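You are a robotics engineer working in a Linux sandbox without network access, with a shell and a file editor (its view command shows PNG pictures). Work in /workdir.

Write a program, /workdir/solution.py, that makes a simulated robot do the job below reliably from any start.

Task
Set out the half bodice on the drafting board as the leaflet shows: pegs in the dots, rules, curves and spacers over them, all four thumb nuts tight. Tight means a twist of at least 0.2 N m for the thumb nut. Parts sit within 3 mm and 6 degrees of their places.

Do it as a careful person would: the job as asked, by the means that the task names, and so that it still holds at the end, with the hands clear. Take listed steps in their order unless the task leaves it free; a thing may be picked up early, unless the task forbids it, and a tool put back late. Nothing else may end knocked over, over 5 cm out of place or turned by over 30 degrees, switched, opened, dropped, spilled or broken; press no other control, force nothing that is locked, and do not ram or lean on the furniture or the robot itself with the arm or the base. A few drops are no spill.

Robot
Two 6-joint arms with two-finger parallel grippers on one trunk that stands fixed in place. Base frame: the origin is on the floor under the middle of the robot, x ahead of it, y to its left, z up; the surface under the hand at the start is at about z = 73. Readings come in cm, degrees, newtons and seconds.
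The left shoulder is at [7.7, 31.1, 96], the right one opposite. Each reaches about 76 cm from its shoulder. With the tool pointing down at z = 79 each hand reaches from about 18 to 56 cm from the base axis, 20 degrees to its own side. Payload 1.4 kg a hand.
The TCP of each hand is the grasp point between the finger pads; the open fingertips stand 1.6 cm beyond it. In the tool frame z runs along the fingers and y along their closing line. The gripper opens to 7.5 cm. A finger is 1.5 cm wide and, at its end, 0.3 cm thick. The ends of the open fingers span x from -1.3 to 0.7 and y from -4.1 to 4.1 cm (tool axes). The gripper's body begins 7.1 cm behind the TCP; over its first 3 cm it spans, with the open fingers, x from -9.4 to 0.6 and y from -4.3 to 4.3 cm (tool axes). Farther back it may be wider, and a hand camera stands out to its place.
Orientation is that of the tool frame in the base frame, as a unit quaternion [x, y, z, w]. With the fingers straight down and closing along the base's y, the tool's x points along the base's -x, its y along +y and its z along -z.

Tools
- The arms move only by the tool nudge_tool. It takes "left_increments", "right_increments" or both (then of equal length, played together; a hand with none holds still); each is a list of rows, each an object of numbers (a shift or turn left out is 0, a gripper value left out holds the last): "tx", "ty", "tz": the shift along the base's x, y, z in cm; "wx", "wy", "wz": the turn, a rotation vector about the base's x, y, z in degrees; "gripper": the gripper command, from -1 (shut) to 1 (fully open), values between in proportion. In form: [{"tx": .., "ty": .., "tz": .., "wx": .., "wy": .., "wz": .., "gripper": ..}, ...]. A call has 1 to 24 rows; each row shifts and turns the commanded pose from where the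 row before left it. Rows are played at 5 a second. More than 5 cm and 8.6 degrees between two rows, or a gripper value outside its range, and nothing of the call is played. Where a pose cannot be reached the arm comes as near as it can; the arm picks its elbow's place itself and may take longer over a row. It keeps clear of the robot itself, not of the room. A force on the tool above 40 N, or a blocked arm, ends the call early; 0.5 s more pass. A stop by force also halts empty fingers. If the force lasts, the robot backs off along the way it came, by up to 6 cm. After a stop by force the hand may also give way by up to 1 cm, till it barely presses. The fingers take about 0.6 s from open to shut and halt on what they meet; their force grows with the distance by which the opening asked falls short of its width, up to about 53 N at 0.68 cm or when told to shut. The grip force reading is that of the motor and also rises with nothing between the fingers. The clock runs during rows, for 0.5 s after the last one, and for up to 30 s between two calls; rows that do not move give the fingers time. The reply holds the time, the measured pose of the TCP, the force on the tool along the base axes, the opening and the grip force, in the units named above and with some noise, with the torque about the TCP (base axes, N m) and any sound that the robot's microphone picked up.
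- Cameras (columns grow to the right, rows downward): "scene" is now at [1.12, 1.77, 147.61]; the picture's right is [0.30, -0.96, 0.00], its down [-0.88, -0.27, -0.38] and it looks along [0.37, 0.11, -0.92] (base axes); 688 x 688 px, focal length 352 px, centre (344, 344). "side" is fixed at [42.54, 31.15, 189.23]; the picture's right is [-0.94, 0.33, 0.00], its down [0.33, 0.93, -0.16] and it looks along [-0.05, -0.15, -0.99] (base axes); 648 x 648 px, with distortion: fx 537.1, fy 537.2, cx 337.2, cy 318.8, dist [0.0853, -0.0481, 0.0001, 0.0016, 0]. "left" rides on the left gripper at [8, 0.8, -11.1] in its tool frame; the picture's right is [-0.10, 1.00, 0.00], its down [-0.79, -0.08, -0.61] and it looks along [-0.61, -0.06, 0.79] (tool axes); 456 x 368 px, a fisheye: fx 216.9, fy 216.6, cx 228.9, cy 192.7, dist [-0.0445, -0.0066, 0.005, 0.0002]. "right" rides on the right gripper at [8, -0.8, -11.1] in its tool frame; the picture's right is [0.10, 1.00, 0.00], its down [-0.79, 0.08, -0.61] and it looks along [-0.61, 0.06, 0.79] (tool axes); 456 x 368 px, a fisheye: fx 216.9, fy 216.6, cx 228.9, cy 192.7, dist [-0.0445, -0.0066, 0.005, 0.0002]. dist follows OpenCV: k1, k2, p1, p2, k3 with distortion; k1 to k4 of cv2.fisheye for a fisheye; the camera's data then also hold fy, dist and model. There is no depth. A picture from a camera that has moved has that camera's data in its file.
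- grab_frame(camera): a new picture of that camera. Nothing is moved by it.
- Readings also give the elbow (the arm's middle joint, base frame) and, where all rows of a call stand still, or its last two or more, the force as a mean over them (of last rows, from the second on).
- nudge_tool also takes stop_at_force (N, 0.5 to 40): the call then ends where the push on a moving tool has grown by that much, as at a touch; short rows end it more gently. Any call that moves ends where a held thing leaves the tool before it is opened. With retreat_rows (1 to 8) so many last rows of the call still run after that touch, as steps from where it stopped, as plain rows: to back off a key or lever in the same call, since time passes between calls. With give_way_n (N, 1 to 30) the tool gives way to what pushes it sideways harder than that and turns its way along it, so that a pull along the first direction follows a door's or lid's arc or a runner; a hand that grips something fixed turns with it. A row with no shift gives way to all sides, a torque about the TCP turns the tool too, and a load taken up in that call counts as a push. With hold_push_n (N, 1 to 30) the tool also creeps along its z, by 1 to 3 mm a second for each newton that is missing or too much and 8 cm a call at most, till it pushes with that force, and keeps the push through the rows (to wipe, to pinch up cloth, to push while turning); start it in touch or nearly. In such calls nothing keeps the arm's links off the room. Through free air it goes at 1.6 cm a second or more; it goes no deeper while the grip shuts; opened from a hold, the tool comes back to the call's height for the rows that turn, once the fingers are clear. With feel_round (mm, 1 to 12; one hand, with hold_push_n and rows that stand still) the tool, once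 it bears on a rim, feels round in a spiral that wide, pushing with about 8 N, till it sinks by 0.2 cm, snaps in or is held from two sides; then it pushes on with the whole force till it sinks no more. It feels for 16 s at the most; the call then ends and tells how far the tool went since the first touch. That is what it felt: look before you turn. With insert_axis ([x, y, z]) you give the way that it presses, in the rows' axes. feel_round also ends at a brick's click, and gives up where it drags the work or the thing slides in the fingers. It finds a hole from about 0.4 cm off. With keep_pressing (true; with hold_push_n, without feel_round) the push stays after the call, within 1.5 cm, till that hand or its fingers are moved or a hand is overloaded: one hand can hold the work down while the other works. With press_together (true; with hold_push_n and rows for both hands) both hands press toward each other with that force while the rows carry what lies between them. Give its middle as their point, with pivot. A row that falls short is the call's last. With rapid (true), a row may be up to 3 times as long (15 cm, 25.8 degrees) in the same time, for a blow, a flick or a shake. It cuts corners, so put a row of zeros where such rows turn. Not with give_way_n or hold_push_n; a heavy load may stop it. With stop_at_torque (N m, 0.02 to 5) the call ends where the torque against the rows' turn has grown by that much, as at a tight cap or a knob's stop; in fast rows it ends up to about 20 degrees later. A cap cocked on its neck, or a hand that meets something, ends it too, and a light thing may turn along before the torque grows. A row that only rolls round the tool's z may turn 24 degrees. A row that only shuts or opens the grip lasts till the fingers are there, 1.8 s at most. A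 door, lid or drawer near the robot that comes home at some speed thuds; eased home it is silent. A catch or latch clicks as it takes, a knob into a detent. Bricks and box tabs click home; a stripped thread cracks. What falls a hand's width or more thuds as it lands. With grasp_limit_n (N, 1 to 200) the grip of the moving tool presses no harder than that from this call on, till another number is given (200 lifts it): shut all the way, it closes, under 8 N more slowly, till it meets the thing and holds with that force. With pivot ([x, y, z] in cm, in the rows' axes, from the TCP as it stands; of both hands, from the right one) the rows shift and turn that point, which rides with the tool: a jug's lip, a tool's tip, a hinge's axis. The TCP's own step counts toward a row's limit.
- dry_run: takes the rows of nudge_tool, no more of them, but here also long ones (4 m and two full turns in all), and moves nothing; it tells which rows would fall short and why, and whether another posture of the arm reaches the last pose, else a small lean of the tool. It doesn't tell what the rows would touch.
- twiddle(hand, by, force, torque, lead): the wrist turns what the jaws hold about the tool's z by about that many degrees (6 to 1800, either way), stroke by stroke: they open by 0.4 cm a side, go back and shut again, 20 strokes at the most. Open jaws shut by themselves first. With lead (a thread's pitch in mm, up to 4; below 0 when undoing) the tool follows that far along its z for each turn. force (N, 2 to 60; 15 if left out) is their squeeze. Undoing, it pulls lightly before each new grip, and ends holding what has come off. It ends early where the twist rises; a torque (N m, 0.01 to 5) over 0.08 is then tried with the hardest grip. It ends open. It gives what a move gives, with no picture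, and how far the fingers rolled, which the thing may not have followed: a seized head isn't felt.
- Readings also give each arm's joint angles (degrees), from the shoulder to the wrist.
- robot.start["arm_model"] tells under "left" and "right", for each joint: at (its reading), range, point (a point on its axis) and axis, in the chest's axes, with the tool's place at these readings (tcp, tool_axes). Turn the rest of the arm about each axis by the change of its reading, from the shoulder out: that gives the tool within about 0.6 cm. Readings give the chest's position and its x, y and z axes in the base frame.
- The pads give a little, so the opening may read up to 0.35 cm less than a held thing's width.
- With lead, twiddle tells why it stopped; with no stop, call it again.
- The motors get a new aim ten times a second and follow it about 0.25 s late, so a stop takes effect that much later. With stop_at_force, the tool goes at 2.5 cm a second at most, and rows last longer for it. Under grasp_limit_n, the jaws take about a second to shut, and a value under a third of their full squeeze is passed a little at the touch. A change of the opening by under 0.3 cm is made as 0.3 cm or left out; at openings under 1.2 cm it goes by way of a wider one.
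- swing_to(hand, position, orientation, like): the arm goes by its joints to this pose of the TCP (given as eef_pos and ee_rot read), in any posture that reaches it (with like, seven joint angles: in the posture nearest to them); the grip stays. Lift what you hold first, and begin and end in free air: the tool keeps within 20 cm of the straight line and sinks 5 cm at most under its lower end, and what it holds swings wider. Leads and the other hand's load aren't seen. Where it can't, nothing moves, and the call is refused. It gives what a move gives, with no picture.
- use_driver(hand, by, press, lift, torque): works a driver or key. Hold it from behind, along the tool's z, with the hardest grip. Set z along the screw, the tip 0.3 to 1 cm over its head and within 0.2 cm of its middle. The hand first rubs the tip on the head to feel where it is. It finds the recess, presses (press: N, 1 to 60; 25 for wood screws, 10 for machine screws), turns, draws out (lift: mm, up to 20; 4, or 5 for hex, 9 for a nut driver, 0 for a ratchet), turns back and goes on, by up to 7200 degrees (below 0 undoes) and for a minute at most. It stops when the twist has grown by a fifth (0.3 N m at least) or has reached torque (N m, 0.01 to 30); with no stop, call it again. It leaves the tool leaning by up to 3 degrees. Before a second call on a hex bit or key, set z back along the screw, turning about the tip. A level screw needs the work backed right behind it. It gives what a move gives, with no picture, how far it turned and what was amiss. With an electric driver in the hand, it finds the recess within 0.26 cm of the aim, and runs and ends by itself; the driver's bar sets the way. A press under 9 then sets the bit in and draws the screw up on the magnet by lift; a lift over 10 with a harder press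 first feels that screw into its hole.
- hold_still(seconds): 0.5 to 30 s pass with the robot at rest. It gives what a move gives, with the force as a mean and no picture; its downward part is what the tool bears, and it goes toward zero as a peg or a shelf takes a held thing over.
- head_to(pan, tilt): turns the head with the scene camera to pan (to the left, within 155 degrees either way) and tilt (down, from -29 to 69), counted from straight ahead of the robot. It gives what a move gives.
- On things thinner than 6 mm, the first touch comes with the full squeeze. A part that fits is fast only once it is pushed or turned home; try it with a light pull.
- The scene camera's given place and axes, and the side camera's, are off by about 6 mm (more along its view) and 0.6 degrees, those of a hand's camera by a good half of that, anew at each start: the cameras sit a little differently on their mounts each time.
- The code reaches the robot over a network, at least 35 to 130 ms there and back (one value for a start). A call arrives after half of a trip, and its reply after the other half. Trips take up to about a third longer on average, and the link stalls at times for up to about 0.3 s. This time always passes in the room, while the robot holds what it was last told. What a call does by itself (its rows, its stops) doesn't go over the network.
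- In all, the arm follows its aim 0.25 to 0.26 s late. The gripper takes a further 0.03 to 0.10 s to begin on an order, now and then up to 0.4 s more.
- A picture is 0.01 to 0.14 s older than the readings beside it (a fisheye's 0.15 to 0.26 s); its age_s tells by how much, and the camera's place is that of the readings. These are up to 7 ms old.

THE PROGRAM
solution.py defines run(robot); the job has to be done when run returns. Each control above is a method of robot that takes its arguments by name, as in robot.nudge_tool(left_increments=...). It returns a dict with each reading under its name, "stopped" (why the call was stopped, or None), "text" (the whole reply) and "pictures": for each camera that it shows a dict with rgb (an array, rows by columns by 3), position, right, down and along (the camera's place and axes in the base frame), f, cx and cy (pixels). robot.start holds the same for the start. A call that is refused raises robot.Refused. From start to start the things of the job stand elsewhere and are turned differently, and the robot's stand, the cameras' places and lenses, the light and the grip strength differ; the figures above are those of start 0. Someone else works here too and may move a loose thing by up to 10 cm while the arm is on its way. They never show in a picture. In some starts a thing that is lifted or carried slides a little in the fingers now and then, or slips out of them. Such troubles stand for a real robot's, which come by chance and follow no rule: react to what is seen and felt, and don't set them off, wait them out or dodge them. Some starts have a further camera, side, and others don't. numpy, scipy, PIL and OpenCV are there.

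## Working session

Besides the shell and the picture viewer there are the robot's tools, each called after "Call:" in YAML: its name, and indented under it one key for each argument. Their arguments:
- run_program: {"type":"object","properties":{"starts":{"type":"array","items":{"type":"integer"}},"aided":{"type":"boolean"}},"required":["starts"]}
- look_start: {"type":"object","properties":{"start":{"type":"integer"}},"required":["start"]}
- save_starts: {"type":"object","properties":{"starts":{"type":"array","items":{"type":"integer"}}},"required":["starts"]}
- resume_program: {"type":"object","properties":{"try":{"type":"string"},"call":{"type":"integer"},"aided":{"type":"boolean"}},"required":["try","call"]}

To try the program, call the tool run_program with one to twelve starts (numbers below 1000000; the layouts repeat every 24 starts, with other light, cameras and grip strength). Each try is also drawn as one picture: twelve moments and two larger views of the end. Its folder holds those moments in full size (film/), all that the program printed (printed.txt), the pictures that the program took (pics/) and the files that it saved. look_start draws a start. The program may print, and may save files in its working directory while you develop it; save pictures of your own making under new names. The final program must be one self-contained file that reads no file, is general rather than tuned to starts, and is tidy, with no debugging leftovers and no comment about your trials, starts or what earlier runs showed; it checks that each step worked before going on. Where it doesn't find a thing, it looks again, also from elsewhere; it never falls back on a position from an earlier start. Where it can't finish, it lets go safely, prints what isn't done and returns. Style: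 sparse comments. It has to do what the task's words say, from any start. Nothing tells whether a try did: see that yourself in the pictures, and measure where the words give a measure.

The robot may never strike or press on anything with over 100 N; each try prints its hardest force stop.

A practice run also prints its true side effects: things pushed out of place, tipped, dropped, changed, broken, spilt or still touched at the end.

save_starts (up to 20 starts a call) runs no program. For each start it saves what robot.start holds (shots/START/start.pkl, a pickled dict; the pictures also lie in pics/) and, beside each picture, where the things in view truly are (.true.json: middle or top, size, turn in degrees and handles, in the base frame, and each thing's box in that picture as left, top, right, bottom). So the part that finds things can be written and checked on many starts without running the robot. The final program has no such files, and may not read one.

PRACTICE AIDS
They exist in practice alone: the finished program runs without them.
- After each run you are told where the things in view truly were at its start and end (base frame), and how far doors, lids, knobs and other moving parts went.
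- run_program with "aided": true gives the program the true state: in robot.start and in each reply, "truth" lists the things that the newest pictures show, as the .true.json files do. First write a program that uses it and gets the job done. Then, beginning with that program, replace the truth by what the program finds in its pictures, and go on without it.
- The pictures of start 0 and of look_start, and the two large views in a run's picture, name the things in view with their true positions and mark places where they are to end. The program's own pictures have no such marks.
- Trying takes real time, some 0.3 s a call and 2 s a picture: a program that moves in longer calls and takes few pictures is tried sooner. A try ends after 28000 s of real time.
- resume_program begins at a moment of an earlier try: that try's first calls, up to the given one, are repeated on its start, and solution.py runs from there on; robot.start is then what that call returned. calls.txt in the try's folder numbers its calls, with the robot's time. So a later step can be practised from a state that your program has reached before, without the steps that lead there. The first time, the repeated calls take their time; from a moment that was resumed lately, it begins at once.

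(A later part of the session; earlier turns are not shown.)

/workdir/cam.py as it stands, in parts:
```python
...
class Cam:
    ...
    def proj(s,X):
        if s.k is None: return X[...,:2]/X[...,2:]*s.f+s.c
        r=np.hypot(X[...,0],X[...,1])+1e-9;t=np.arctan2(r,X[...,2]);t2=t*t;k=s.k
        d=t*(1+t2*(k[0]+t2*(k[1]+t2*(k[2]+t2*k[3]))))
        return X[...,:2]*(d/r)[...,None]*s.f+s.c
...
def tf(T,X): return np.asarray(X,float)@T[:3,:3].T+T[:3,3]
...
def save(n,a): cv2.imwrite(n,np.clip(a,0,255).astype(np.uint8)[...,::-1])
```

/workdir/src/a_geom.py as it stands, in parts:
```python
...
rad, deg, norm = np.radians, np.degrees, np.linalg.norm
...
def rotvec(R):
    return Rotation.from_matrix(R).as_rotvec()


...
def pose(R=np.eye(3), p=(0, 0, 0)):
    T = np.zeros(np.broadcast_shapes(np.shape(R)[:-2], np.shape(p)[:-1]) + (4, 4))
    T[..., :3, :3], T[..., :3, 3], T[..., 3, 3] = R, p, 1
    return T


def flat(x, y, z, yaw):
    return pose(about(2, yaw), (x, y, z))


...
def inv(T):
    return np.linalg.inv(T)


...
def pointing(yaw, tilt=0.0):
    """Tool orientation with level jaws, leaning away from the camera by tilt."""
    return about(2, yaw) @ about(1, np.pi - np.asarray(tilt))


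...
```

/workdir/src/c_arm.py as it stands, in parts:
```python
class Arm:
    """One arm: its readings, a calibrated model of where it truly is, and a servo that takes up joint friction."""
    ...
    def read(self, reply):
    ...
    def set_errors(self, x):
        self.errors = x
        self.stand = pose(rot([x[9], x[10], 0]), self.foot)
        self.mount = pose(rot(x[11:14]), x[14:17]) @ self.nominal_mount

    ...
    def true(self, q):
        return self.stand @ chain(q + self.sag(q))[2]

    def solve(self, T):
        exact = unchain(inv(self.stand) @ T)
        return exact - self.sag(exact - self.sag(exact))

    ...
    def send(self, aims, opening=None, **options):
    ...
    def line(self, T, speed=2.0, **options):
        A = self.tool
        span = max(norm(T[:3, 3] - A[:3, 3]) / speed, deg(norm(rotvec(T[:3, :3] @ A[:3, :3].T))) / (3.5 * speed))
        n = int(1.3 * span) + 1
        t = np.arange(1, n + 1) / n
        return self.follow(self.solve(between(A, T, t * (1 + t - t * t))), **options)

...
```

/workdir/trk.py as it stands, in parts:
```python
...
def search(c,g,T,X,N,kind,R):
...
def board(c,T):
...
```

```bash
cd /workdir; cat exp3.py; cat trk.py; cat cam.py; cat mont.py
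```

```text
import pickle,time
def run(robot):
    np.set_printoptions(precision=2,suppress=True,linewidth=200)
    A={h:Arm(robot,h) for h in('left','right')};log=[];srv=[]
    rng=np.random.default_rng(1)
    def go(a,T,**k):
        q=a.solve(T);n=int(np.abs(deg(q-a.q)/[4,4,4,6,7,8]).max()*1.3)+1;t=np.arange(1,n+1)/n
        a.follow(a.q+np.outer(t*(1+t-t*t),q-a.q),**k)
        if a.reply['stopped']:print(a.reply['stopped'])
        srv.append((a.hand,'big',a.q,q,a.seen))
    for h,other in(('left','right'),('right','left')):
        a=A[h];b=A[other]
        go(b,pose(pointing(0),[24,b.side*42,96]))
        k=0
        while k<36:
            yaw=rad(rng.uniform(-110,110));tilt=rad(rng.choice([0,0,rng.uniform(-20,35)]))
            p=np.array([rng.uniform(24,54),rng.uniform(5,55) if h=='left' else rng.uniform(-25,22),rng.uniform(86,92)])
            T=pose(pointing(yaw,tilt),p);q=a.solve(T)
            C=T@a.mount;v=unit(np.array([34,15,75])-C[:3,3])
            if slack(q)<2 or v@C[:3,2]<0.72 or (v@C[:3,1])>0.1 or abs(q[4])>.6:continue
            go(a,T,rest=4);k+=1
            log.append((h,a.q,a.reply,robot.grab_frame(camera=h)['pictures'][h]))
            if k%6==0:
                for j in range(3):
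                    T2=shift(rng.normal(0,.15,3))@T;e=[]
                    for i in range(4):
                        a.follow([a.solve(T2)],rest=3);e.append((a.tool[:3,3]-T2[:3,3])*10)
                        srv.append((a.hand,'small',a.q,a.solve(T2),a.seen))
                    print(h,*e)
        print(deg(a.bias))
    pickle.dump((robot.start,log,srv),open('log.pkl','wb'))
from cam import *
I=2.54
def bp(u,v): return np.array([(u-8)*I,(4.75-v)*I,0.])
DOT=dict(neck=bp(3,0),chest=bp(9,0),shoulder=bp(1,7.5),mid=bp(5,7.5),arm=bp(9,7.5),nape=bp(0,3.5),under=bp(9,9.5),side=bp(16,8.5),waist=bp(16,0))
def seg(a,b,step=0.5):
    L=np.linalg.norm(b-a);n=max(1,int(L/step));t=(np.arange(n)+.5)/n
    d=(b-a)/L
    return a+t[:,None]*(b-a),np.tile([d[1],-d[0],0],(n,1))
def circle(c,r,n):
    a=(np.arange(n)+.5)*2*np.pi/n;N=np.c_[np.cos(a),np.sin(a),np.zeros(n)];return c+r*N,N
def cat(l): return np.vstack([a for a,b in l]),np.vstack([b for a,b in l])
LN=[((0,0),(16,0)),((0,0),(0,7.5)),((0,7.5),(5.5,7.5)),((7,7.5),(9,7.5)),((9,0),(9,9)),((9,9.5),(16,8.5)),((16,0),(16,8.5)),((0.25,4.5),(1,7.5))]
LX,LNn=cat([seg(bp(*a),bp(*b)) for a,b in LN])
DD=np.array(list(DOT.values()))
k=np.linalg.norm(LX[:,None]-DD,axis=2).min(1)>1.1;LX,LNn=LX[k],LNn[k]
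CX,CN=cat([circle(d,0.75,16) for d in DD])
C4=np.array([[-23.5,-15,0],[23.5,-15,0],[23.5,15,0],[-23.5,15,0.]])
EX,EN=cat([seg(C4[i],C4[(i+1)%4],1.0) for i in range(4)])
def samp(img,uv):
    uv=uv.astype(np.float32);return cv2.remap(img,uv[...,0],uv[...,1],cv2.INTER_LINEAR,borderValue=0)
def valid(c,uv):
    h,w=c.rgb.shape[:2]
    return (uv[...,0]>3)&(uv[...,0]<w-4)&(uv[...,1]>3)&(uv[...,1]<h-4)&(np.linalg.norm(uv-c.c,axis=-1)<222)
def search(c,g,T,X,N,kind,R):
    P=tf(T,X);uv=c.proj(P);Tn=np.cross([0,0,1.],N)
    t=c.proj(P+0.01*Tn@T[:3,:3].T)-uv;t/=np.linalg.norm(t,axis=1)[:,None]
    n=np.c_[t[:,1],-t[:,0]];n*=np.sign(np.sum(n*(c.proj(P+0.01*N@T[:3,:3].T)-uv),1))[:,None]
    s=np.arange(-R-3,R+3.01,0.25)
    pr=sum(samp(g,uv[:,None]+s[:,None]*n[:,None]+o*t[:,None]) for o in(-1,0,1))/3
    m=len(s)-24
    at=lambda o:pr[:,12+o:12+o+m]
    if kind=='ridge': hi=np.minimum(at(-10),at(10));rs=(hi-(at(-2)+at(0)+at(2))/3)/(hi+20);sc=(at(-8)+at(8)-at(-2)-at(2))
    else:
        sg=1 if kind=='rise' else -1
        sc=sg*(at(4)+at(2)-at(-2)-at(-4));rs=sg*(at(6)-at(-6))/(np.maximum(at(6),at(-6))+20)
    j=np.clip(np.argmax(np.where(rs>0.1,sc,-1e3),1),1,m-2);i=np.arange(len(j))
    a,b,d=sc[i,j-1],sc[i,j],sc[i,j+1]
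    ok=(rs[i,j]>0.1)&(b>=a)&(b>=d)&valid(c,uv)
    off=s[12+j]+0.25*np.clip((a-d)/(2*(a-2*b+d)-1e-6),-.5,.5)
    return X[ok],(uv+off[:,None]*n)[ok],n[ok]
def solve(c,T,X,U,n,sig):
    for _ in range(4):
        P=tf(T,X);uv=c.proj(P);r=np.sum((uv-U)*n,1)
        G=np.stack([np.sum((c.proj(P+1e-3*e)-uv)*n,1)*1e3 for e in np.eye(3)],1)
        J=np.c_[np.cross(P,G),G];w=1/(1+(r/sig)**2)**2
        H=J.T@(J*w[:,None]);d=-np.linalg.solve(H+np.diag([30]*3+[.1]*3),J.T@(w*r))
        T=pose(rot(d[:3]),d[3:])@T
    return T,r,H
def board(c,T):
    g=c.img.mean(2);cl=cv2.morphologyEx(g,cv2.MORPH_CLOSE,np.ones((7,7)))
    dt=cv2.distanceTransform((((cl-g)/(cl+20)<0.2)|(cl<120)).astype(np.uint8),cv2.DIST_L2,3)
    sc=np.exp(-dt**2/18)
    P=tf(T,LX[::2]);a=np.radians(np.arange(-7,7.1,.7))
    W=np.stack(np.meshgrid(a,a,np.radians(np.arange(-6,7,2))),-1).reshape(-1,3);Rs=rot(W)
    S=samp(sc,c.proj(np.einsum('kij,nj->kni',Rs,P))).sum(1)
    T=pose(Rs[S.argmax()],[0,0,0])@T
    for R,sig in((8,4),(6,2),(4,1),(2,.6),(2,.5)):
        m=[search(c,g,T,LX,LNn,'ridge',R),search(c,g,T,CX,CN,'rise',min(R,3)),search(c,g,T,EX,EN,'fall',R)]
        X,U,n=[np.vstack(z) for z in zip(*m)]
        T,r,H=solve(c,T,X,U,n,sig)
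    k=np.cumsum([len(z[0]) for z in m])
    return T,np.split(r,k[:-1]),H
import cv2
from kin import *
class Cam:
    def __init__(s,p):
        s.rgb=p['rgb'];s.img=p['rgb'].astype(np.float32)
        s.f=np.array([p['f'],p.get('fy',p['f'])]);s.c=np.array([p['cx'],p['cy']])
        s.k=np.array(p['dist']) if p.get('model')=='fisheye' else None
        s.T=pose(Rot.from_matrix(np.c_[p['right'],p['down'],p['along']]).as_matrix(),p['position'])
    def proj(s,X):
        if s.k is None: return X[...,:2]/X[...,2:]*s.f+s.c
        r=np.hypot(X[...,0],X[...,1])+1e-9;t=np.arctan2(r,X[...,2]);t2=t*t;k=s.k
        d=t*(1+t2*(k[0]+t2*(k[1]+t2*(k[2]+t2*k[3]))))
        return X[...,:2]*(d/r)[...,None]*s.f+s.c
    def ray(s,uv):
        m=(np.asarray(uv,float)-s.c)/s.f;d=np.linalg.norm(m,axis=-1)+1e-9
        if s.k is None: t=np.arctan(d)
        else:
            t=d.copy();k=s.k
            for _ in range(8): t2=t*t;t=d/(1+t2*(k[0]+t2*(k[1]+t2*(k[2]+t2*k[3]))))
        return np.concatenate([m*(np.sin(t)/d)[...,None],np.cos(t)[...,None]],-1)
def tf(T,X): return np.asarray(X,float)@T[:3,:3].T+T[:3,3]
def ortho(c,Tc,x0,x1,y0,y1,z,res):
    X,Y=np.meshgrid(np.arange(x0,x1,res),np.arange(y1,y0,-res))
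    uv=c.proj(tf(Tc,np.stack([X,Y,np.full_like(X,z)],-1))).astype(np.float32)
    return cv2.remap(c.img,uv[...,0],uv[...,1],cv2.INTER_CUBIC)
def save(n,a): cv2.imwrite(n,np.clip(a,0,255).astype(np.uint8)[...,::-1])
import cv2,sys,numpy as np,os
def mont(files,out,cols=2,sc=2.0):
    ims=[]
    for f in files:
        a=cv2.imread(f) if isinstance(f,str) else f
        a=cv2.resize(a,None,fx=sc,fy=sc,interpolation=cv2.INTER_CUBIC)
        if isinstance(f,str): cv2.putText(a,os.path.basename(f),(5,20),0,0.6,(0,255,255),2)
        ims.append(a)
    H=max(a.shape[0] for a in ims);W=max(a.shape[1] for a in ims)
    ims=[cv2.copyMakeBorder(a,0,H-a.shape[0],0,W-a.shape[1],0) for a in ims]
    while len(ims)%cols: ims.append(np.zeros_like(ims[0]))
    cv2.imwrite(out,np.vstack([np.hstack(ims[i:i+cols]) for i in range(0,len(ims),cols)]))
if __name__=='__main__':
    mont(sys.argv[4:],sys.argv[1],int(sys.argv[2]),float(sys.argv[3]))
```

View /workdir/start0/pics/000_scene.png

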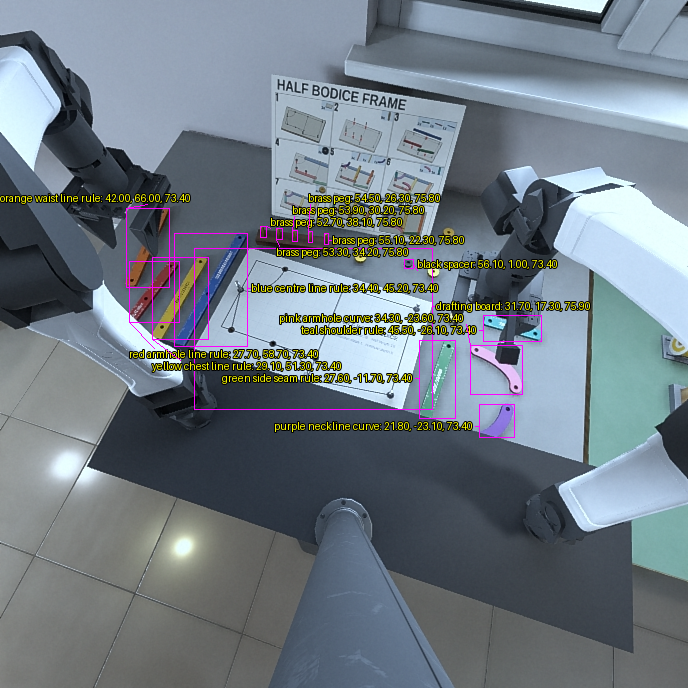

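```bash
cd /workdir; ls v; cat an6.py an7.py an8.py; ls runs/005_start0/pics; cat tab.py; python3 -c "
import json
print(json.dumps(json.load(open('shots/3/pics/000_scene.true.json')))[:3000])"
```

```text
a.png
b.png
ims.pkl
m0.png
m1.png
m2.png
m3.png
import pickle,sys
from kin import *
np.set_printoptions(precision=2,suppress=True,linewidth=200)
for run in sys.argv[1:]:
  s,log=pickle.load(open(run+'/log.pkl','rb'))
  for h in('left','right'):
    K=Kin(s,h);A=[];Bq=[];Q=[]
    for i,(tag,cmd,r) in enumerate(log[:127]):
        if tag in('pic','init'):continue
        q=joints(r,h);qc=K.ik(cmd[h],q);T,J,_,_=K.fk(q,True);J[:3]/=100
        tau=J.T@np.r_[r[h+'_ft_force'],r[h+'_moment']]
        A.append(q-qc);Bq.append(tau);Q.append(q)
    A=np.array(A);Bq=np.array(Bq);Q=np.array(Q)
    print(run,h,'kp',np.array([np.polyfit(A[:,j],Bq[:,j],1) for j in range(6)]).T)
    dQ=np.diff(Q,axis=0)
    for j in range(6):
        p=np.degrees(A[1:,j][dQ[:,j]>0.003]);m=np.degrees(A[1:,j][dQ[:,j]<-0.003])
        if len(p) and len(m): print('   ',j,'+: %.2f %.2f   -: %.2f %.2f'%(p.mean(),p.std(),m.mean(),m.std()))
import pickle,sys,json
from trk import *
np.set_printoptions(precision=2,suppress=True,linewidth=200)
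s,B,out=pickle.load(open('runs/004_start0/fit.pkl','rb'))
O=[o for o in out if np.median(np.abs(o[5]))<0.13 and len(o[5])>330]
# side elevations of the studs, from the best views
ims=[]
for name in('nape','under','side','waist'):
    d=DOT[name];sc=[]
    for o in O:
        c=Cam(o[1]);C=inv(o[3])[:3,3];v=C-d;uv=c.proj(tf(o[3],[d,d+[0,0,4]]))
        if valid(c,uv).all() and uv[:,1].max()<170: sc.append((np.linalg.norm(uv[0]-uv[1]),o))
    sc.sort(key=lambda x:-x[0])
    for _,o in sc[:2]:
        c=Cam(o[1]);C=inv(o[3])[:3,3];v=C-d;e=np.cross([0,0,1],v);e/=np.linalg.norm(e)
        a,z=np.meshgrid(np.arange(-1,1,.01),np.arange(5,-1.5,-.01))
        uv=c.proj(tf(o[3],d+a[...,None]*e+z[...,None]*np.array([0,0,1.]))).astype(np.float32)
        im=cv2.remap(c.img,uv[...,0],uv[...,1],cv2.INTER_CUBIC)
        for k in range(0,5): cv2.line(im,(0,500-100*k),(30,500-100*k),(255,0,0))
        cv2.putText(im,'%s %.0f'%(name,np.degrees(np.arctan2(v[2],np.hypot(*v[:2])))),(5,640),0,.6,(255,0,0))
        ims.append(im)
save('v/a.png',np.hstack(ims))
import pickle,sys,json
from trk import *
np.set_printoptions(precision=2,suppress=True,linewidth=200)
s,log=pickle.load(open('runs/005_start0/log.pkl','rb'))
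ims=[]
for i in(1,3,5,7):
    c=Cam(log[i][2]['pictures']['left']);rd=log[i-1][2];print(rd['left_gripper_width'])
    M=inv(c.T)@tcp(rd,'left')
    k=6;im=cv2.resize(c.img[150:250,160:320],None,fx=k,fy=k,interpolation=cv2.INTER_CUBIC)
    w=rd['left_gripper_width']/2
    for p in([0,w,1.6],[0,-w,1.6],[0.7,w,1.6],[.7,-w,1.6],[0.7,w,0],[.7,-w,0]):
        u=(c.proj(tf(M,p))-[160,150]+.5)*k-.5;cv2.circle(im,tuple(int(x) for x in u),2,(255,0,0),-1)
    ims.append(im)
save('v/a.png',np.vstack([np.hstack(ims[:2]),np.hstack(ims[2:])]))
c=Cam(log[-3][2]['pictures']['left']);save('v/b.png',cv2.resize(np.clip(c.img[160:290,200:320]*2,0,255),None,fx=6,fy=6,interpolation=cv2.INTER_CUBIC))
000_left.json
000_left.png
000_right.json
000_right.png
000_scene.json
000_scene.png
000_side.json
000_side.png
002_left.json
002_left.png
005_left.json
005_left.png
007_left.json
007_left.png
009_left.json
009_left.png
012_left.json
012_left.png
014_left.json
014_left.png
017_left.json
017_left.png
019_left.json
019_left.png
021_left.json
021_left.png
025_left.json
025_left.png
027_left.json
027_left.png
030_left.json
030_left.png
034_left.json
034_left.png
036_left.json
036_left.png
040_right.json
040_right.png
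042_right.json
042_right.png
044_right.json
044_right.png
047_right.json
047_right.png
054_left.json
054_left.png
056_left.json
056_left.png
import json,glob,pickle,collections
import numpy as np
D=collections.defaultdict(list)
for i in range(24):
    T={}
    for f in glob.glob(f'shots/{i}/pics/*.true.json'):
        for t in json.load(open(f))['things']:
            T[(t['name'],tuple(t['centre']))]=t
    for (n,c),t in T.items(): D[n].append((i,c,t['yaw'],t['size'],t['foot_top_z']))
    s=pickle.load(open(f'shots/{i}/start.pkl','rb'))
    print(i,list(s['pictures']),s['left_eef_pos'],s['right_eef_pos'],s['chest position'],s['head pan, tilt'],s['pictures']['scene']['position'],s['pictures']['scene']['f'],s['pictures']['left']['f'],s['pictures']['left']['rgb'].shape, s['pictures']['scene']['rgb'].shape)
for n,v in D.items():
    print(n,len(v),set(tuple(x[3]) for x in v),set(tuple(x[4]) for x in v))
    if 'peg' in n:
        a=np.array([x[1] for x in v]);print(a.min(0),a.max(0), sorted(set(x[2] for x in v)));continue
    print('  ',' '.join(f"{x[0]}:({x[1][0]:.0f},{x[1][1]:.0f},{x[2]:.0f})" for x in v))
{"time_s": 0.0, "things": [{"name": "drafting board", "centre": [32.6, 13.0, 75.9], "size": [47.0, 30.0, 5.8], "yaw": -91.0, "tilt": 0, "foot_top_z": [73.0, 78.8], "box": [227, 307, 395, 411]}, {"name": "brass peg", "centre": [54.7, 31.9, 75.8], "size": [0.8, 0.8, 4.6], "yaw": 84.0, "tilt": 0, "foot_top_z": [73.5, 78.1]}, {"name": "brass peg", "centre": [54.3, 27.9, 75.8], "size": [0.8, 0.8, 4.6], "yaw": 84.0, "tilt": 0, "foot_top_z": [73.5, 78.1]}, {"name": "brass peg", "centre": [53.9, 23.9, 75.8], "size": [0.8, 0.8, 4.6], "yaw": 84.0, "tilt": 0, "foot_top_z": [73.5, 78.1]}, {"name": "brass peg", "centre": [53.5, 19.9, 75.8], "size": [0.8, 0.8, 4.6], "yaw": 84.0, "tilt":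 0, "foot_top_z": [73.5, 78.1]}, {"name": "brass peg", "centre": [53.1, 16.0, 75.8], "size": [0.8, 0.8, 4.6], "yaw": 84.0, "tilt": 0, "foot_top_z": [73.5, 78.1]}, {"name": "blue centre line rule", "centre": [39.0, 41.9, 73.4], "size": [35.6, 2.6, 0.8], "yaw": 0.0, "tilt": 0, "foot_top_z": [73.0, 73.8], "box": [212, 287, 253, 383]}, {"name": "red armhole line rule", "centre": [31.5, 50.9, 73.4], "size": [22.9, 2.6, 0.8], "yaw": 1.0, "tilt": 0, "foot_top_z": [73.0, 73.8], "box": [182, 317, 216, 383]}, {"name": "green side seam rule", "centre": [38.7, -13.9, 73.4], "size": [20.6, 2.6, 0.8], "yaw": -1.0, "tilt": 0, "foot_top_z": [73.0, 73.8], "box": [397, 323, 408, 382]}, {"name": "yellow chest line rule", "centre": [35.0, 46.1, 73.4], "size": [26.7, 2.6, 0.8], "yaw": 180.0, "tilt": 0, "foot_top_z": [73.0, 73.8], "box": [199, 306, 234, 380]}, {"name": "orange waist line rule", "centre": [41.2, 59.6, 73.4], "size": [24.2, 2.6, 0.8], "yaw": -178.0, "tilt": 0, "foot_top_z": [73.0, 73.8], "box": [168, 290, 201, 353]}, {"name": "purple neckline curve", "centre": [22.1, -26.0, 73.4], "size": [10.0, 11.3, 0.8], "yaw": -90.0, "tilt": 0, "foot_top_z": [73.0, 73.8], "box": [437, 389, 461, 419]}, {"name": "teal shoulder rule", "centre": [38.1, -24.3, 73.4], "size": [13.1, 2.6, 0.8], "yaw": 24.0, "tilt": 0, "foot_top_z": [73.0, 73.8], "box": [424, 337, 449, 376]}, {"name": "pink armhole curve", "centre": [42.3, -40.2, 73.4], "size": [12.6, 7.5, 0.8], "yaw": 169.0, "tilt": 0, "foot_top_z": [73.0, 73.8], "box": [472, 335, 499, 366]}, {"name": "black spacer", "centre": [52.9, 47.1, 73.4], "size": [2.2, 2.1, 0.8], "yaw": 124.0, "tilt": 0, "foot_top_z": [73.0, 73.8], "box": [229, 292, 236, 299]}, {"name": "black spacer", "centre": [51.9, -4.9, 73.4], "size": [2.2, 2.1, 0.8], "yaw": 53.0, "tilt":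 0, "foot_top_z": [73.0, 73.8], "box": [374, 310, 381, 317]}]}
```

```bash
cd /workdir; cat > an10.py <<'EOF'
import pickle,sys,json,types
src=''.join(open('src/'+f).read() for f in('a_geom.py','b_kin.py','b_pic.py','c_arm.py'))
exec(src)
import trk
np.set_printoptions(precision=2,suppress=True,linewidth=200)
res={}
for st in(2,3,4):
    start,log,srv=pickle.load(open(f'runs/006_start{st}/log.pkl','rb'))
    th=[t for t in json.load(open(f'shots/{st}/pics/000_scene.true.json'))['things'] if 'board' in t['name']][0]
    for h in('left','right'):
        a=Arm(types.SimpleNamespace(start=start),h)
        L=[l for l in log if l[0]==h];cams=[trk.Cam(l[3]) for l in L];Q=np.array([l[1] for l in L])
        x=np.r_[np.zeros(17),th['centre'][:2],rad(th['yaw'])];x0=x.copy()
        sig=np.r_[[rad(2)]*6,.1,.1,.1,rad(.5),rad(.5),[rad(.5)]*3,[.3]*3,1,1,.03]
        def pred(x):
            a.set_errors(x[:17]);return inv(a.true(Q)@a.mount)@flat(x[17],x[18],75.2,x[19])
        for it in range(3):
            P=pred(x);M=[];ok=[]
            for c,T in zip(cams,P):
                try:
                    if it==0: T,r,H=trk.board(c,T)
                    else:
                        g=c.img.mean(2)
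                        for R,s in((5,3),(4,1),(2,.6),(2,.5)):
                            m=[trk.search(c,g,T,trk.LX,trk.LNn,'ridge',R),trk.search(c,g,T,trk.CX,trk.CN,'rise',min(R,3)),trk.search(c,g,T,trk.EX,trk.EN,'fall',R)]
                            X,U,n=[np.vstack(z) for z in zip(*m)];T,r,H=trk.solve(c,T,X,U,n,s)
                        r=[r]
                    r=np.concatenate(r);ok.append(np.median(np.abs(r))<.15 and (np.abs(r)<.3).sum()>130)
                except Exception as e: ok.append(False)
                M.append(T)
            M=np.array(M);ok=np.array(ok)
            def err(x):
                D=pred(x)[ok]@inv(M[ok]);return np.c_[deg(rotvec(D[:,:3,:3]))/.15,D[:,:3,3]/.06]
            x=least_squares(lambda x:np.r_[err(x).ravel(),(x-x0)/sig],x,loss='soft_l1').x
        e=err(x)*np.r_[[.15]*3,[.6]*3]
        print(st,h,ok.sum(),'rms deg/mm',np.sqrt((e**2).mean(0)),'\n   off',deg(x[:6]),'sag',x[6:9]*100,'tilt',deg(x[9:11]),'mount',deg(x[11:14]),x[14:17]*10,'board',x[17:19]-x0[17:19],deg(x[19]-x0[19]).round(2))
        res[st,h]=(Q,M,ok,x,x0)
pickle.dump(res,open('v/cal.pkl','wb'))
EOF
time python3 an10.py
cat > exp4.py <<'EOF'

import pickle,time
def run(robot):
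    a=Arm(robot,'left');log=[]
    q0=a.solve(pose(pointing(0),[40,22,86]));n=12;t=np.arange(1,n+1)/n
    a.send(a.q+np.outer(t,q0-a.q))
    aim=q0.copy()
    def st(d,tag,rows=1):
        nonlocal aim
        aim=aim+rad(d);a.send([aim]*rows);log.append((tag,a.reply['time_s'],aim.copy(),a.q.copy()))
    st(-4,'far',4);st(4,'big')
    for i in range(10):st(0,'wait')
    for i in range(12):st(.05,'s05')
    for i in range(8):st(.15,'s15')
    for i in range(4):st(0,'wait')
    for i in range(24):st(-.15,'r15')
    st(0,'wait',24);st(0,'wait',24)
    for i in range(10):st(-.1,'r10',3)
    W=np.array([.27,1.0,.7,.6,.4,.52])
    for i in range(6):
        st((2*W+.2)*(-1)**i,'rev');st(0,'wait');st(0,'wait')
    pickle.dump(log,open('log.pkl','wb'))
EOF
cat src/a_geom.py src/b_kin.py src/b_pic.py src/c_arm.py exp4.py > solution.py
```

```text
2 left 34 rms deg/mm [0.11 0.21 0.18 0.73 0.72 0.84] 
   off [ 0.44  0.12 -0.61  5.07  0.75 -1.41] sag [-0.21  6.53  8.6 ] tilt [ 0.08 -0.44] mount [-0.3  -0.03 -0.09] [-3.81  0.97  5.17] board [-2.54 -0.16] 0.5
2 right 21 rms deg/mm [0.08 0.13 0.17 0.96 0.83 0.71] 
   off [ 0.63  0.37 -1.52 -2.27  0.83 -0.12] sag [ 0.39  2.79 13.97] tilt [-0.24 -0.84] mount [-0.14  0.19 -0.02] [ 7.05  0.5  -5.37] board [0.88 0.22] 1.01
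3 left 33 rms deg/mm [0.12 0.23 0.19 0.63 0.76 0.54] 
   off [ 0.03  0.38  0.47 -1.62  0.37 -0.66] sag [ 0.56  0.85 20.38] tilt [ 0.05 -1.2 ] mount [ 0.17 -0.2  -0.06] [-6.59  1.17 -0.51] board [ 0.37 -0.13] -0.15
3 right 36 rms deg/mm [0.12 0.16 0.17 0.75 0.61 0.62] 
   off [ 0.5  -0.03 -0.77 -2.87 -0.67 -4.9 ] sag [0.54 2.16 6.27] tilt [-0.39 -0.6 ] mount [ 0.11 -0.26 -0.11] [-1.21 -0.6   3.73] board [0.76 0.14] 0.9
4 left 35 rms deg/mm [0.09 0.17 0.19 0.47 0.58 0.51] 
   off [-0.52 -0.48  1.06 -1.63 -1.31 -1.89] sag [ 0.69  0.29 21.79] tilt [ 0.04 -0.66] mount [-0.15 -0.24 -0.12] [ 2.84  1.31 -3.69] board [ 0.17 -0.05] 0.29
4 right 36 rms deg/mm [0.12 0.16 0.17 0.91 0.68 0.68] 
   off [ 0.51 -0.7  -0.83 -4.33 -0.15 -2.41] sag [0.72 1.99 6.13] tilt [-0.11 -0.03] mount [-0.28 -0.1  -0.06] [-3.09 -2.36 -0.73] board [1.28 0.09] 1.61
real	0m22.220s
user	0m21.941s
sys	0m0.599s
```

Call:
run_program:
  starts: [0,5]

```text
start 0: the program ran to its end; ended at 90 s after 91 calls; force stops 0; side effects: none; picture: runs/007_start0/film.png
truly, at the start (base frame, cm): drafting board middle [31.7, 17.3, 75.9], turned -93.0 degrees; brass peg middle [52.7, 38.1, 75.8], turned 99.0 degrees; brass peg middle [53.3, 34.2, 75.8], turned 99.0 degrees; brass peg middle [53.9, 30.2, 75.8], turned 99.0 degrees; brass peg middle [54.5, 26.3, 75.8], turned 99.0 degrees; brass peg middle [55.1, 22.3, 75.8], turned 99.0 degrees; blue centre line rule middle [34.4, 45.2, 73.4], turned -3.0 degrees; red armhole line rule middle [27.7, 58.7, 73.4], turned -7.0 degrees; green side seam rule middle [27.6, -11.7, 73.4], turned -6.0 degrees; yellow chest line rule middle [29.1, 51.3, 73.4], turned 178.0 degrees; orange waist line rule middle [42.0, 66.0, 73.4], turned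 8.0 degrees; purple neckline curve middle [21.8, -23.1, 73.4], turned -95.0 degrees; teal shoulder rule middle [45.5, -26.1, 73.4], turned -92.0 degrees; pink armhole curve middle [34.3, -23.6, 73.4], turned -97.0 degrees; black spacer middle [56.1, 1.0, 73.4], turned 151.0 degrees; black spacer middle [58.7, -17.0, 73.4], turned 103.0 degrees
truly, at the end (base frame, cm): drafting board middle [31.7, 17.3, 75.9], turned -93.0 degrees; brass peg middle [52.7, 38.1, 75.8], turned 99.0 degrees; brass peg middle [53.9, 30.2, 75.8], turned 99.0 degrees; brass peg middle [54.5, 26.3, 75.8], turned 99.0 degrees; brass peg middle [55.1, 22.3, 75.8], turned 99.0 degrees; blue centre line rule middle [34.4, 45.2, 73.4], turned -3.0 degrees; red armhole line rule middle [27.7, 58.7, 73.4], turned -7.0 degrees; green side seam rule middle [27.6, -11.7, 73.4], turned -6.0 degrees; yellow chest line rule middle [29.1, 51.3, 73.4], turned 178.0 degrees; orange waist line rule middle [42.0, 66.0, 73.4], turned 8.0 degrees; purple neckline curve middle [21.8, -23.1, 73.4], turned -95.0 degrees; teal shoulder rule middle [45.5, -26.1, 73.4], turned -92.0 degrees; pink armhole curve middle [34.3, -23.6, 73.4], turned -97.0 degrees; black spacer middle [56.1, 1.0, 73.4], turned 151.0 degrees; black spacer middle [58.7, -17.0, 73.4], turned 103.0 degrees; black spacer middle [50.7, -16.2, 73.4], turned -20.0 degrees

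start 5: the program ran to its end; ended at 88 s after 91 calls; force stops 0; side effects: none; picture: runs/007_start5/film.png
truly, at the start (base frame, cm): drafting board middle [33.5, 17.0, 75.9], turned -90.0 degrees; brass peg middle [56.0, 33.8, 75.8], turned 91.0 degrees; brass peg middle [56.0, 29.8, 75.8], turned 91.0 degrees; brass peg middle [56.1, 25.8, 75.8], turned 91.0 degrees; brass peg middle [56.1, 21.8, 75.8], turned 91.0 degrees; brass peg middle [56.2, 17.8, 75.8], turned 91.0 degrees; blue centre line rule middle [39.7, 46.0, 73.4], turned 0.0 degrees; red armhole line rule middle [33.0, 56.9, 73.4], turned 1.0 degrees; green side seam rule middle [29.8, -11.9, 73.4], turned -6.0 degrees; yellow chest line rule middle [41.5, 51.7, 73.4], turned -179.0 degrees; orange waist line rule middle [32.5, 67.1, 73.4], turned 151.0 degrees; purple neckline curve middle [22.3, -21.9, 73.4], turned -84.0 degrees; teal shoulder rule middle [47.2, -16.9, 73.4], turned 69.0 degrees; pink armhole curve middle [37.9, -27.2, 73.4], turned -87.0 degrees; black spacer middle [53.6, 1.5, 73.4], turned 74.0 degrees; black spacer middle [53.2, 6.8, 73.4], turned 4.0 degrees
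truly, at the end (base frame, cm): drafting board middle [33.5, 17.0, 75.9], turned -90.0 degrees; brass peg middle [56.0, 33.8, 75.8], turned 91.0 degrees; brass peg middle [56.0, 29.8, 75.8], turned 91.0 degrees; brass peg middle [56.1, 25.8, 75.8], turned 91.0 degrees; brass peg middle [56.1, 21.8, 75.8], turned 91.0 degrees; brass peg middle [56.2, 17.8, 75.8], turned 91.0 degrees; blue centre line rule middle [39.7, 46.0, 73.4], turned 0.0 degrees; red armhole line rule middle [33.0, 56.9, 73.4], turned 1.0 degrees; green side seam rule middle [29.8, -11.9, 73.4], turned -6.0 degrees; yellow chest line rule middle [41.5, 51.7, 73.4], turned -179.0 degrees; orange waist line rule middle [32.5, 67.1, 73.4], turned 151.0 degrees; purple neckline curve middle [22.3, -21.9, 73.4], turned -84.0 degrees; teal shoulder rule middle [47.2, -16.9, 73.4], turned 69.0 degrees; pink armhole curve middle [37.9, -27.2, 73.4], turned -87.0 degrees; black spacer middle [53.6, 1.5, 73.4], turned 74.0 degrees; black spacer middle [53.2, 6.8, 73.4], turned 4.0 degrees
```

```bash
cd /workdir; cat > an11.py <<'EOF'
import pickle,numpy as np
np.set_printoptions(precision=2,suppress=True,linewidth=200)
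L0=pickle.load(open('runs/007_start0/log.pkl','rb'));L5=pickle.load(open('runs/007_start5/log.pkl','rb'))
for i,((tag,t,aim,q),(_,_,aim5,q5)) in enumerate(zip(L0,L5)):
    if i%2==1 or tag in('rev','big') or i>60: print('%-4s %5.1f'%(tag,t),np.degrees(aim-q),np.degrees(aim5-q5))
EOF
python3 an11.py
```

```text
big    5.7 [0.23 0.95 0.51 0.72 1.01 0.55] [0.45 0.97 1.04 1.11 1.3  1.25]
wait   7.3 [0.24 0.97 0.49 0.59 0.61 0.25] [0.43 0.7  0.85 0.48 0.81 0.75]
wait   8.9 [0.23 0.93 0.5  0.56 0.61 0.25] [0.42 0.69 0.83 0.46 0.82 0.75]
wait  10.5 [0.22 0.92 0.48 0.55 0.61 0.24] [0.39 0.65 0.83 0.43 0.78 0.76]
wait  12.1 [0.21 0.94 0.42 0.58 0.62 0.24] [0.38 0.64 0.82 0.42 0.79 0.76]
wait  13.7 [0.17 0.91 0.42 0.59 0.59 0.25] [0.37 0.66 0.76 0.44 0.79 0.76]
s05   15.3 [0.26 0.99 0.38 0.68 0.7  0.35] [0.48 0.75 0.65 0.54 0.89 0.76]
s05   16.9 [0.33 0.99 0.49 0.48 0.71 0.45] [0.43 0.84 0.55 0.64 0.61 0.65]
s05   18.5 [0.43 1.07 0.56 0.57 0.81 0.55] [0.49 0.93 0.56 0.46 0.58 0.76]
s05   20.2 [0.53 1.13 0.61 0.57 0.81 0.55] [0.54 1.03 0.63 0.53 0.71 0.85]
s05   21.8 [0.57 1.2  0.68 0.66 0.69 0.65] [0.55 1.08 0.32 0.66 0.8  0.86]
s05   23.4 [0.52 1.21 0.39 0.67 0.71 0.65] [0.45 1.03 0.45 0.56 0.8  0.76]
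s15   25.0 [0.52 1.12 0.58 0.66 0.61 0.65] [0.41 0.92 0.72 0.53 0.52 0.45]
s15   26.8 [0.45 1.26 0.59 0.9  0.7  0.55] [0.47 1.19 0.71 0.64 0.69 0.76]
s15   28.3 [0.53 0.99 0.67 0.86 0.71 0.55] [0.23 1.05 1.02 0.42 0.51 0.45]
s15   29.9 [0.47 0.88 0.9  0.7  0.69 0.45] [0.31 1.24 0.66 0.66 0.62 0.75]
wait  31.5 [0.43 0.87 0.87 0.67 0.61 0.45] [0.27 1.03 0.57 0.47 0.59 0.46]
wait  33.1 [0.43 0.85 0.84 0.67 0.61 0.45] [0.25 1.01 0.56 0.48 0.6  0.46]
r15   34.7 [0.18 0.54 0.56 0.39 0.38 0.15] [0.06 0.71 0.26 0.17 0.3  0.16]
r15   36.3 [-0.07  0.28  0.22  0.22  0.11 -0.15] [-0.21  0.44 -0.02 -0.12  0.03 -0.05]
r15   38.0 [-0.27 -0.05 -0.05 -0.12 -0.19 -0.45] [-0.28  0.11 -0.28 -0.37 -0.18 -0.35]
r15   39.6 [-0.44 -0.34 -0.3  -0.39 -0.41 -0.65] [-0.29 -0.13 -0.58 -0.61 -0.38 -0.55]
r15   41.2 [-0.45 -0.58 -0.6  -0.43 -0.6  -0.65] [-0.53 -0.38 -0.86 -0.75 -0.71 -0.74]
r15   43.0 [-0.52 -0.88 -0.48 -0.71 -0.62 -0.75] [-0.48 -0.63 -1.04 -0.56 -0.78 -0.65]
r15   44.8 [-0.59 -1.17 -0.68 -0.52 -0.68 -0.86] [-0.52 -0.91 -0.71 -0.74 -0.72 -0.64]
r15   46.4 [-0.63 -1.43 -0.73 -0.63 -0.71 -0.85] [-0.46 -1.21 -0.46 -0.74 -0.49 -0.65]
r15   48.0 [-0.54 -1.6  -0.78 -0.7  -0.81 -0.85] [-0.52 -1.47 -0.77 -0.77 -0.76 -0.75]
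r15   49.5 [-0.67 -1.4  -0.71 -0.62 -0.79 -0.45] [-0.46 -1.55 -0.73 -0.74 -0.6  -0.54]
r15   51.1 [-0.52 -1.59 -0.63 -0.95 -0.67 -0.56] [-0.47 -1.77 -0.23 -0.93 -0.69 -0.54]
r15   52.7 [-0.56 -1.43 -0.72 -0.72 -0.6  -0.65] [-0.34 -1.87 -0.2  -0.99 -0.7  -0.44]
wait  63.5 [-0.45 -1.23 -0.6  -0.5  -0.6  -0.65] [-0.24 -1.72 -0.08 -0.74 -0.6  -0.24]
r10   64.7 [-0.55 -1.33 -0.54 -0.64 -0.7  -0.65] [-0.3  -1.32 -0.18 -0.41 -0.57 -0.35]
r10   65.9 [-0.36 -1.39 -0.3  -0.72 -0.5  -0.65] [-0.32 -1.4  -0.27 -0.54 -0.67 -0.45]
r10   67.1 [-0.47 -1.47 -0.37 -0.8  -0.59 -0.75] [-0.25 -1.48 -0.38 -0.57 -0.4  -0.24]
r10   68.3 [-0.36 -1.4  -0.51 -0.53 -0.6  -0.75] [-0.35 -1.59 -0.42 -0.7  -0.5  -0.35]
r10   69.5 [-0.46 -1.53 -0.52 -0.71 -0.7  -0.75] [-0.29 -1.67 -0.46 -0.65 -0.38 -0.35]
r10   70.7 [-0.48 -1.63 -0.62 -0.72 -0.59 -0.35] [-0.36 -1.76 -0.47 -0.78 -0.49 -0.45]
r10   71.9 [-0.54 -1.73 -0.64 -0.84 -0.61 -0.45] [-0.43 -1.81 -0.47 -0.75 -0.61 -0.34]
r10   73.1 [-0.3  -1.56 -0.58 -0.82 -0.33 -0.34] [-0.36 -1.78 -0.56 -0.85 -0.5  -0.44]
r10   74.3 [-0.49 -1.57 -0.63 -0.77 -0.49 -0.46] [-0.45 -1.67 -0.64 -0.94 -0.6  -0.54]
r10   75.5 [-0.55 -1.64 -0.69 -0.85 -0.56 -0.56] [-0.44 -1.39 -0.69 -0.48 -0.7  -0.64]
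rev   76.3 [-0.03  0.44  0.77  0.49  0.31  0.39] [0.05 0.68 0.79 0.63 0.22 0.49]
wait  77.1 [-0.05  0.44  0.68  0.5   0.32  0.29] [0.09 0.67 0.84 0.41 0.2  0.5 ]
wait  77.9 [-0.04  0.43  0.67  0.5   0.31  0.29] [0.09 0.66 0.84 0.42 0.2  0.5 ]
rev   78.7 [-0.53 -1.38 -0.88 -0.62 -0.56 -0.96] [-0.4  -1.39 -0.76 -0.94 -0.57 -0.45]
wait  79.5 [-0.49 -1.09 -0.91 -0.44 -0.58 -0.96] [-0.41 -1.38 -0.69 -0.97 -0.47 -0.35]
wait  80.3 [-0.46 -1.08 -0.9  -0.43 -0.5  -0.95] [-0.4  -1.38 -0.68 -0.97 -0.48 -0.35]
rev   81.1 [0.01 1.   0.58 0.87 0.29 0.19] [0.03 0.69 0.81 0.54 0.43 0.69]
wait  81.9 [-0.03  0.98  0.36  0.76  0.31 -0.01] [0.08 0.71 0.53 0.54 0.41 0.7 ]
wait  82.7 [-0.04  1.01  0.31  0.78  0.31 -0.01] [0.08 0.7  0.51 0.54 0.41 0.7 ]
rev   83.5 [-0.47 -1.11 -1.22 -0.63 -0.49 -0.75] [-0.41 -1.37 -1.08 -0.77 -0.47 -0.45]
wait  84.3 [-0.42 -1.11 -1.2  -0.61 -0.47 -0.46] [-0.39 -1.39 -1.01 -0.79 -0.48 -0.45]
wait  85.1 [-0.41 -1.1  -1.19 -0.61 -0.47 -0.46] [-0.4  -1.38 -1.   -0.79 -0.48 -0.45]
rev   85.8 [0.03 1.09 0.19 0.77 0.32 0.38] [0.07 0.71 0.52 0.64 0.41 0.69]
wait  86.7 [0.16 0.99 0.18 0.67 0.41 0.29] [0.02 0.68 0.54 0.57 0.33 0.59]
wait  87.5 [0.16 1.   0.18 0.66 0.41 0.29] [0.01 0.67 0.53 0.57 0.34 0.59]
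rev   88.3 [-0.41 -1.06 -1.41 -0.65 -0.48 -0.86] [-0.36 -1.36 -1.04 -0.75 -0.49 -0.54]
wait  89.1 [-0.4  -0.94 -1.37 -0.47 -0.48 -0.65] [-0.38 -1.35 -0.94 -0.75 -0.49 -0.55]
wait  89.9 [-0.39 -0.93 -1.36 -0.46 -0.48 -0.65] [-0.37 -1.37 -0.88 -0.78 -0.49 -0.55]
```

```bash
cd /workdir; python3 an8.py; python3 - <<'EOF'
import cv2,numpy as np
a=cv2.imread('v/a.png');print(a.shape)
b=[cv2.imread(f'runs/005_start0/pics/{n}_left.png') for n in('002','007','009')]
b=np.hstack(b);a=cv2.resize(a,(b.shape[1],int(a.shape[0]*b.shape[1]/a.shape[1])))
cv2.imwrite('v/a.png',np.vstack([a,b]))
EOF
```

```text
7.5
4.89
2.61
0.0
(1200, 1920, 3)
```

View /workdir/v/a.png

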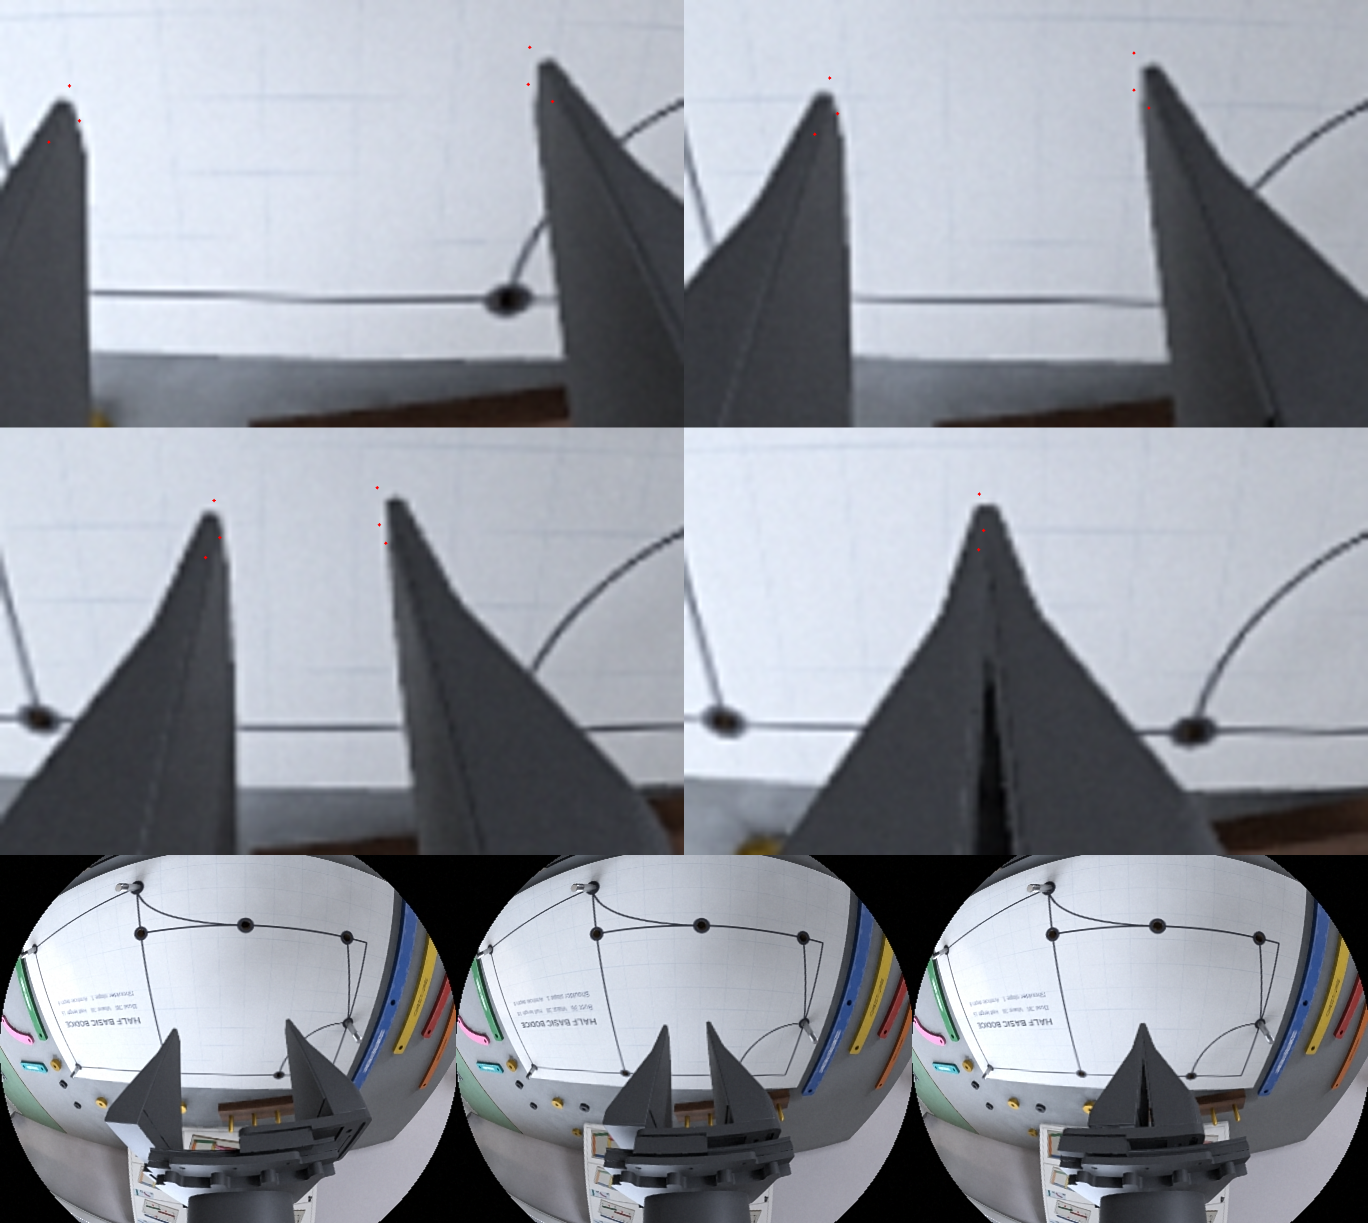

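```bash
cd /workdir; python3 - <<'EOF'
from cam import *
import pickle
ims=[]
for st in range(24):
    s=pickle.load(open(f'shots/{st}/start.pkl','rb'))
    c=Cam(s['pictures']['scene']);Tc=inv(c.T)
    X,Y=np.meshgrid(np.arange(80,10,-.3),np.arange(85,-50,-.3),indexing='ij')
    uv=c.proj(tf(Tc,np.stack([X,Y,np.full_like(X,73.3)],-1))).astype(np.float32)
    im=cv2.remap(c.img,uv[...,0],uv[...,1],cv2.INTER_CUBIC);im*=220/np.percentile(im,98)
    cv2.putText(im,str(st),(5,20),0,.7,(255,0,0),2)
    for x in(70,60,50):cv2.line(im,(0,int((80-x)/.3)),(15,int((80-x)/.3)),(255,0,0))
    ims.append(im)
save('v/a.png',np.vstack([np.hstack(ims[i:i+4]) for i in range(0,24,4)]))
EOF
```

```text
(no output)
```

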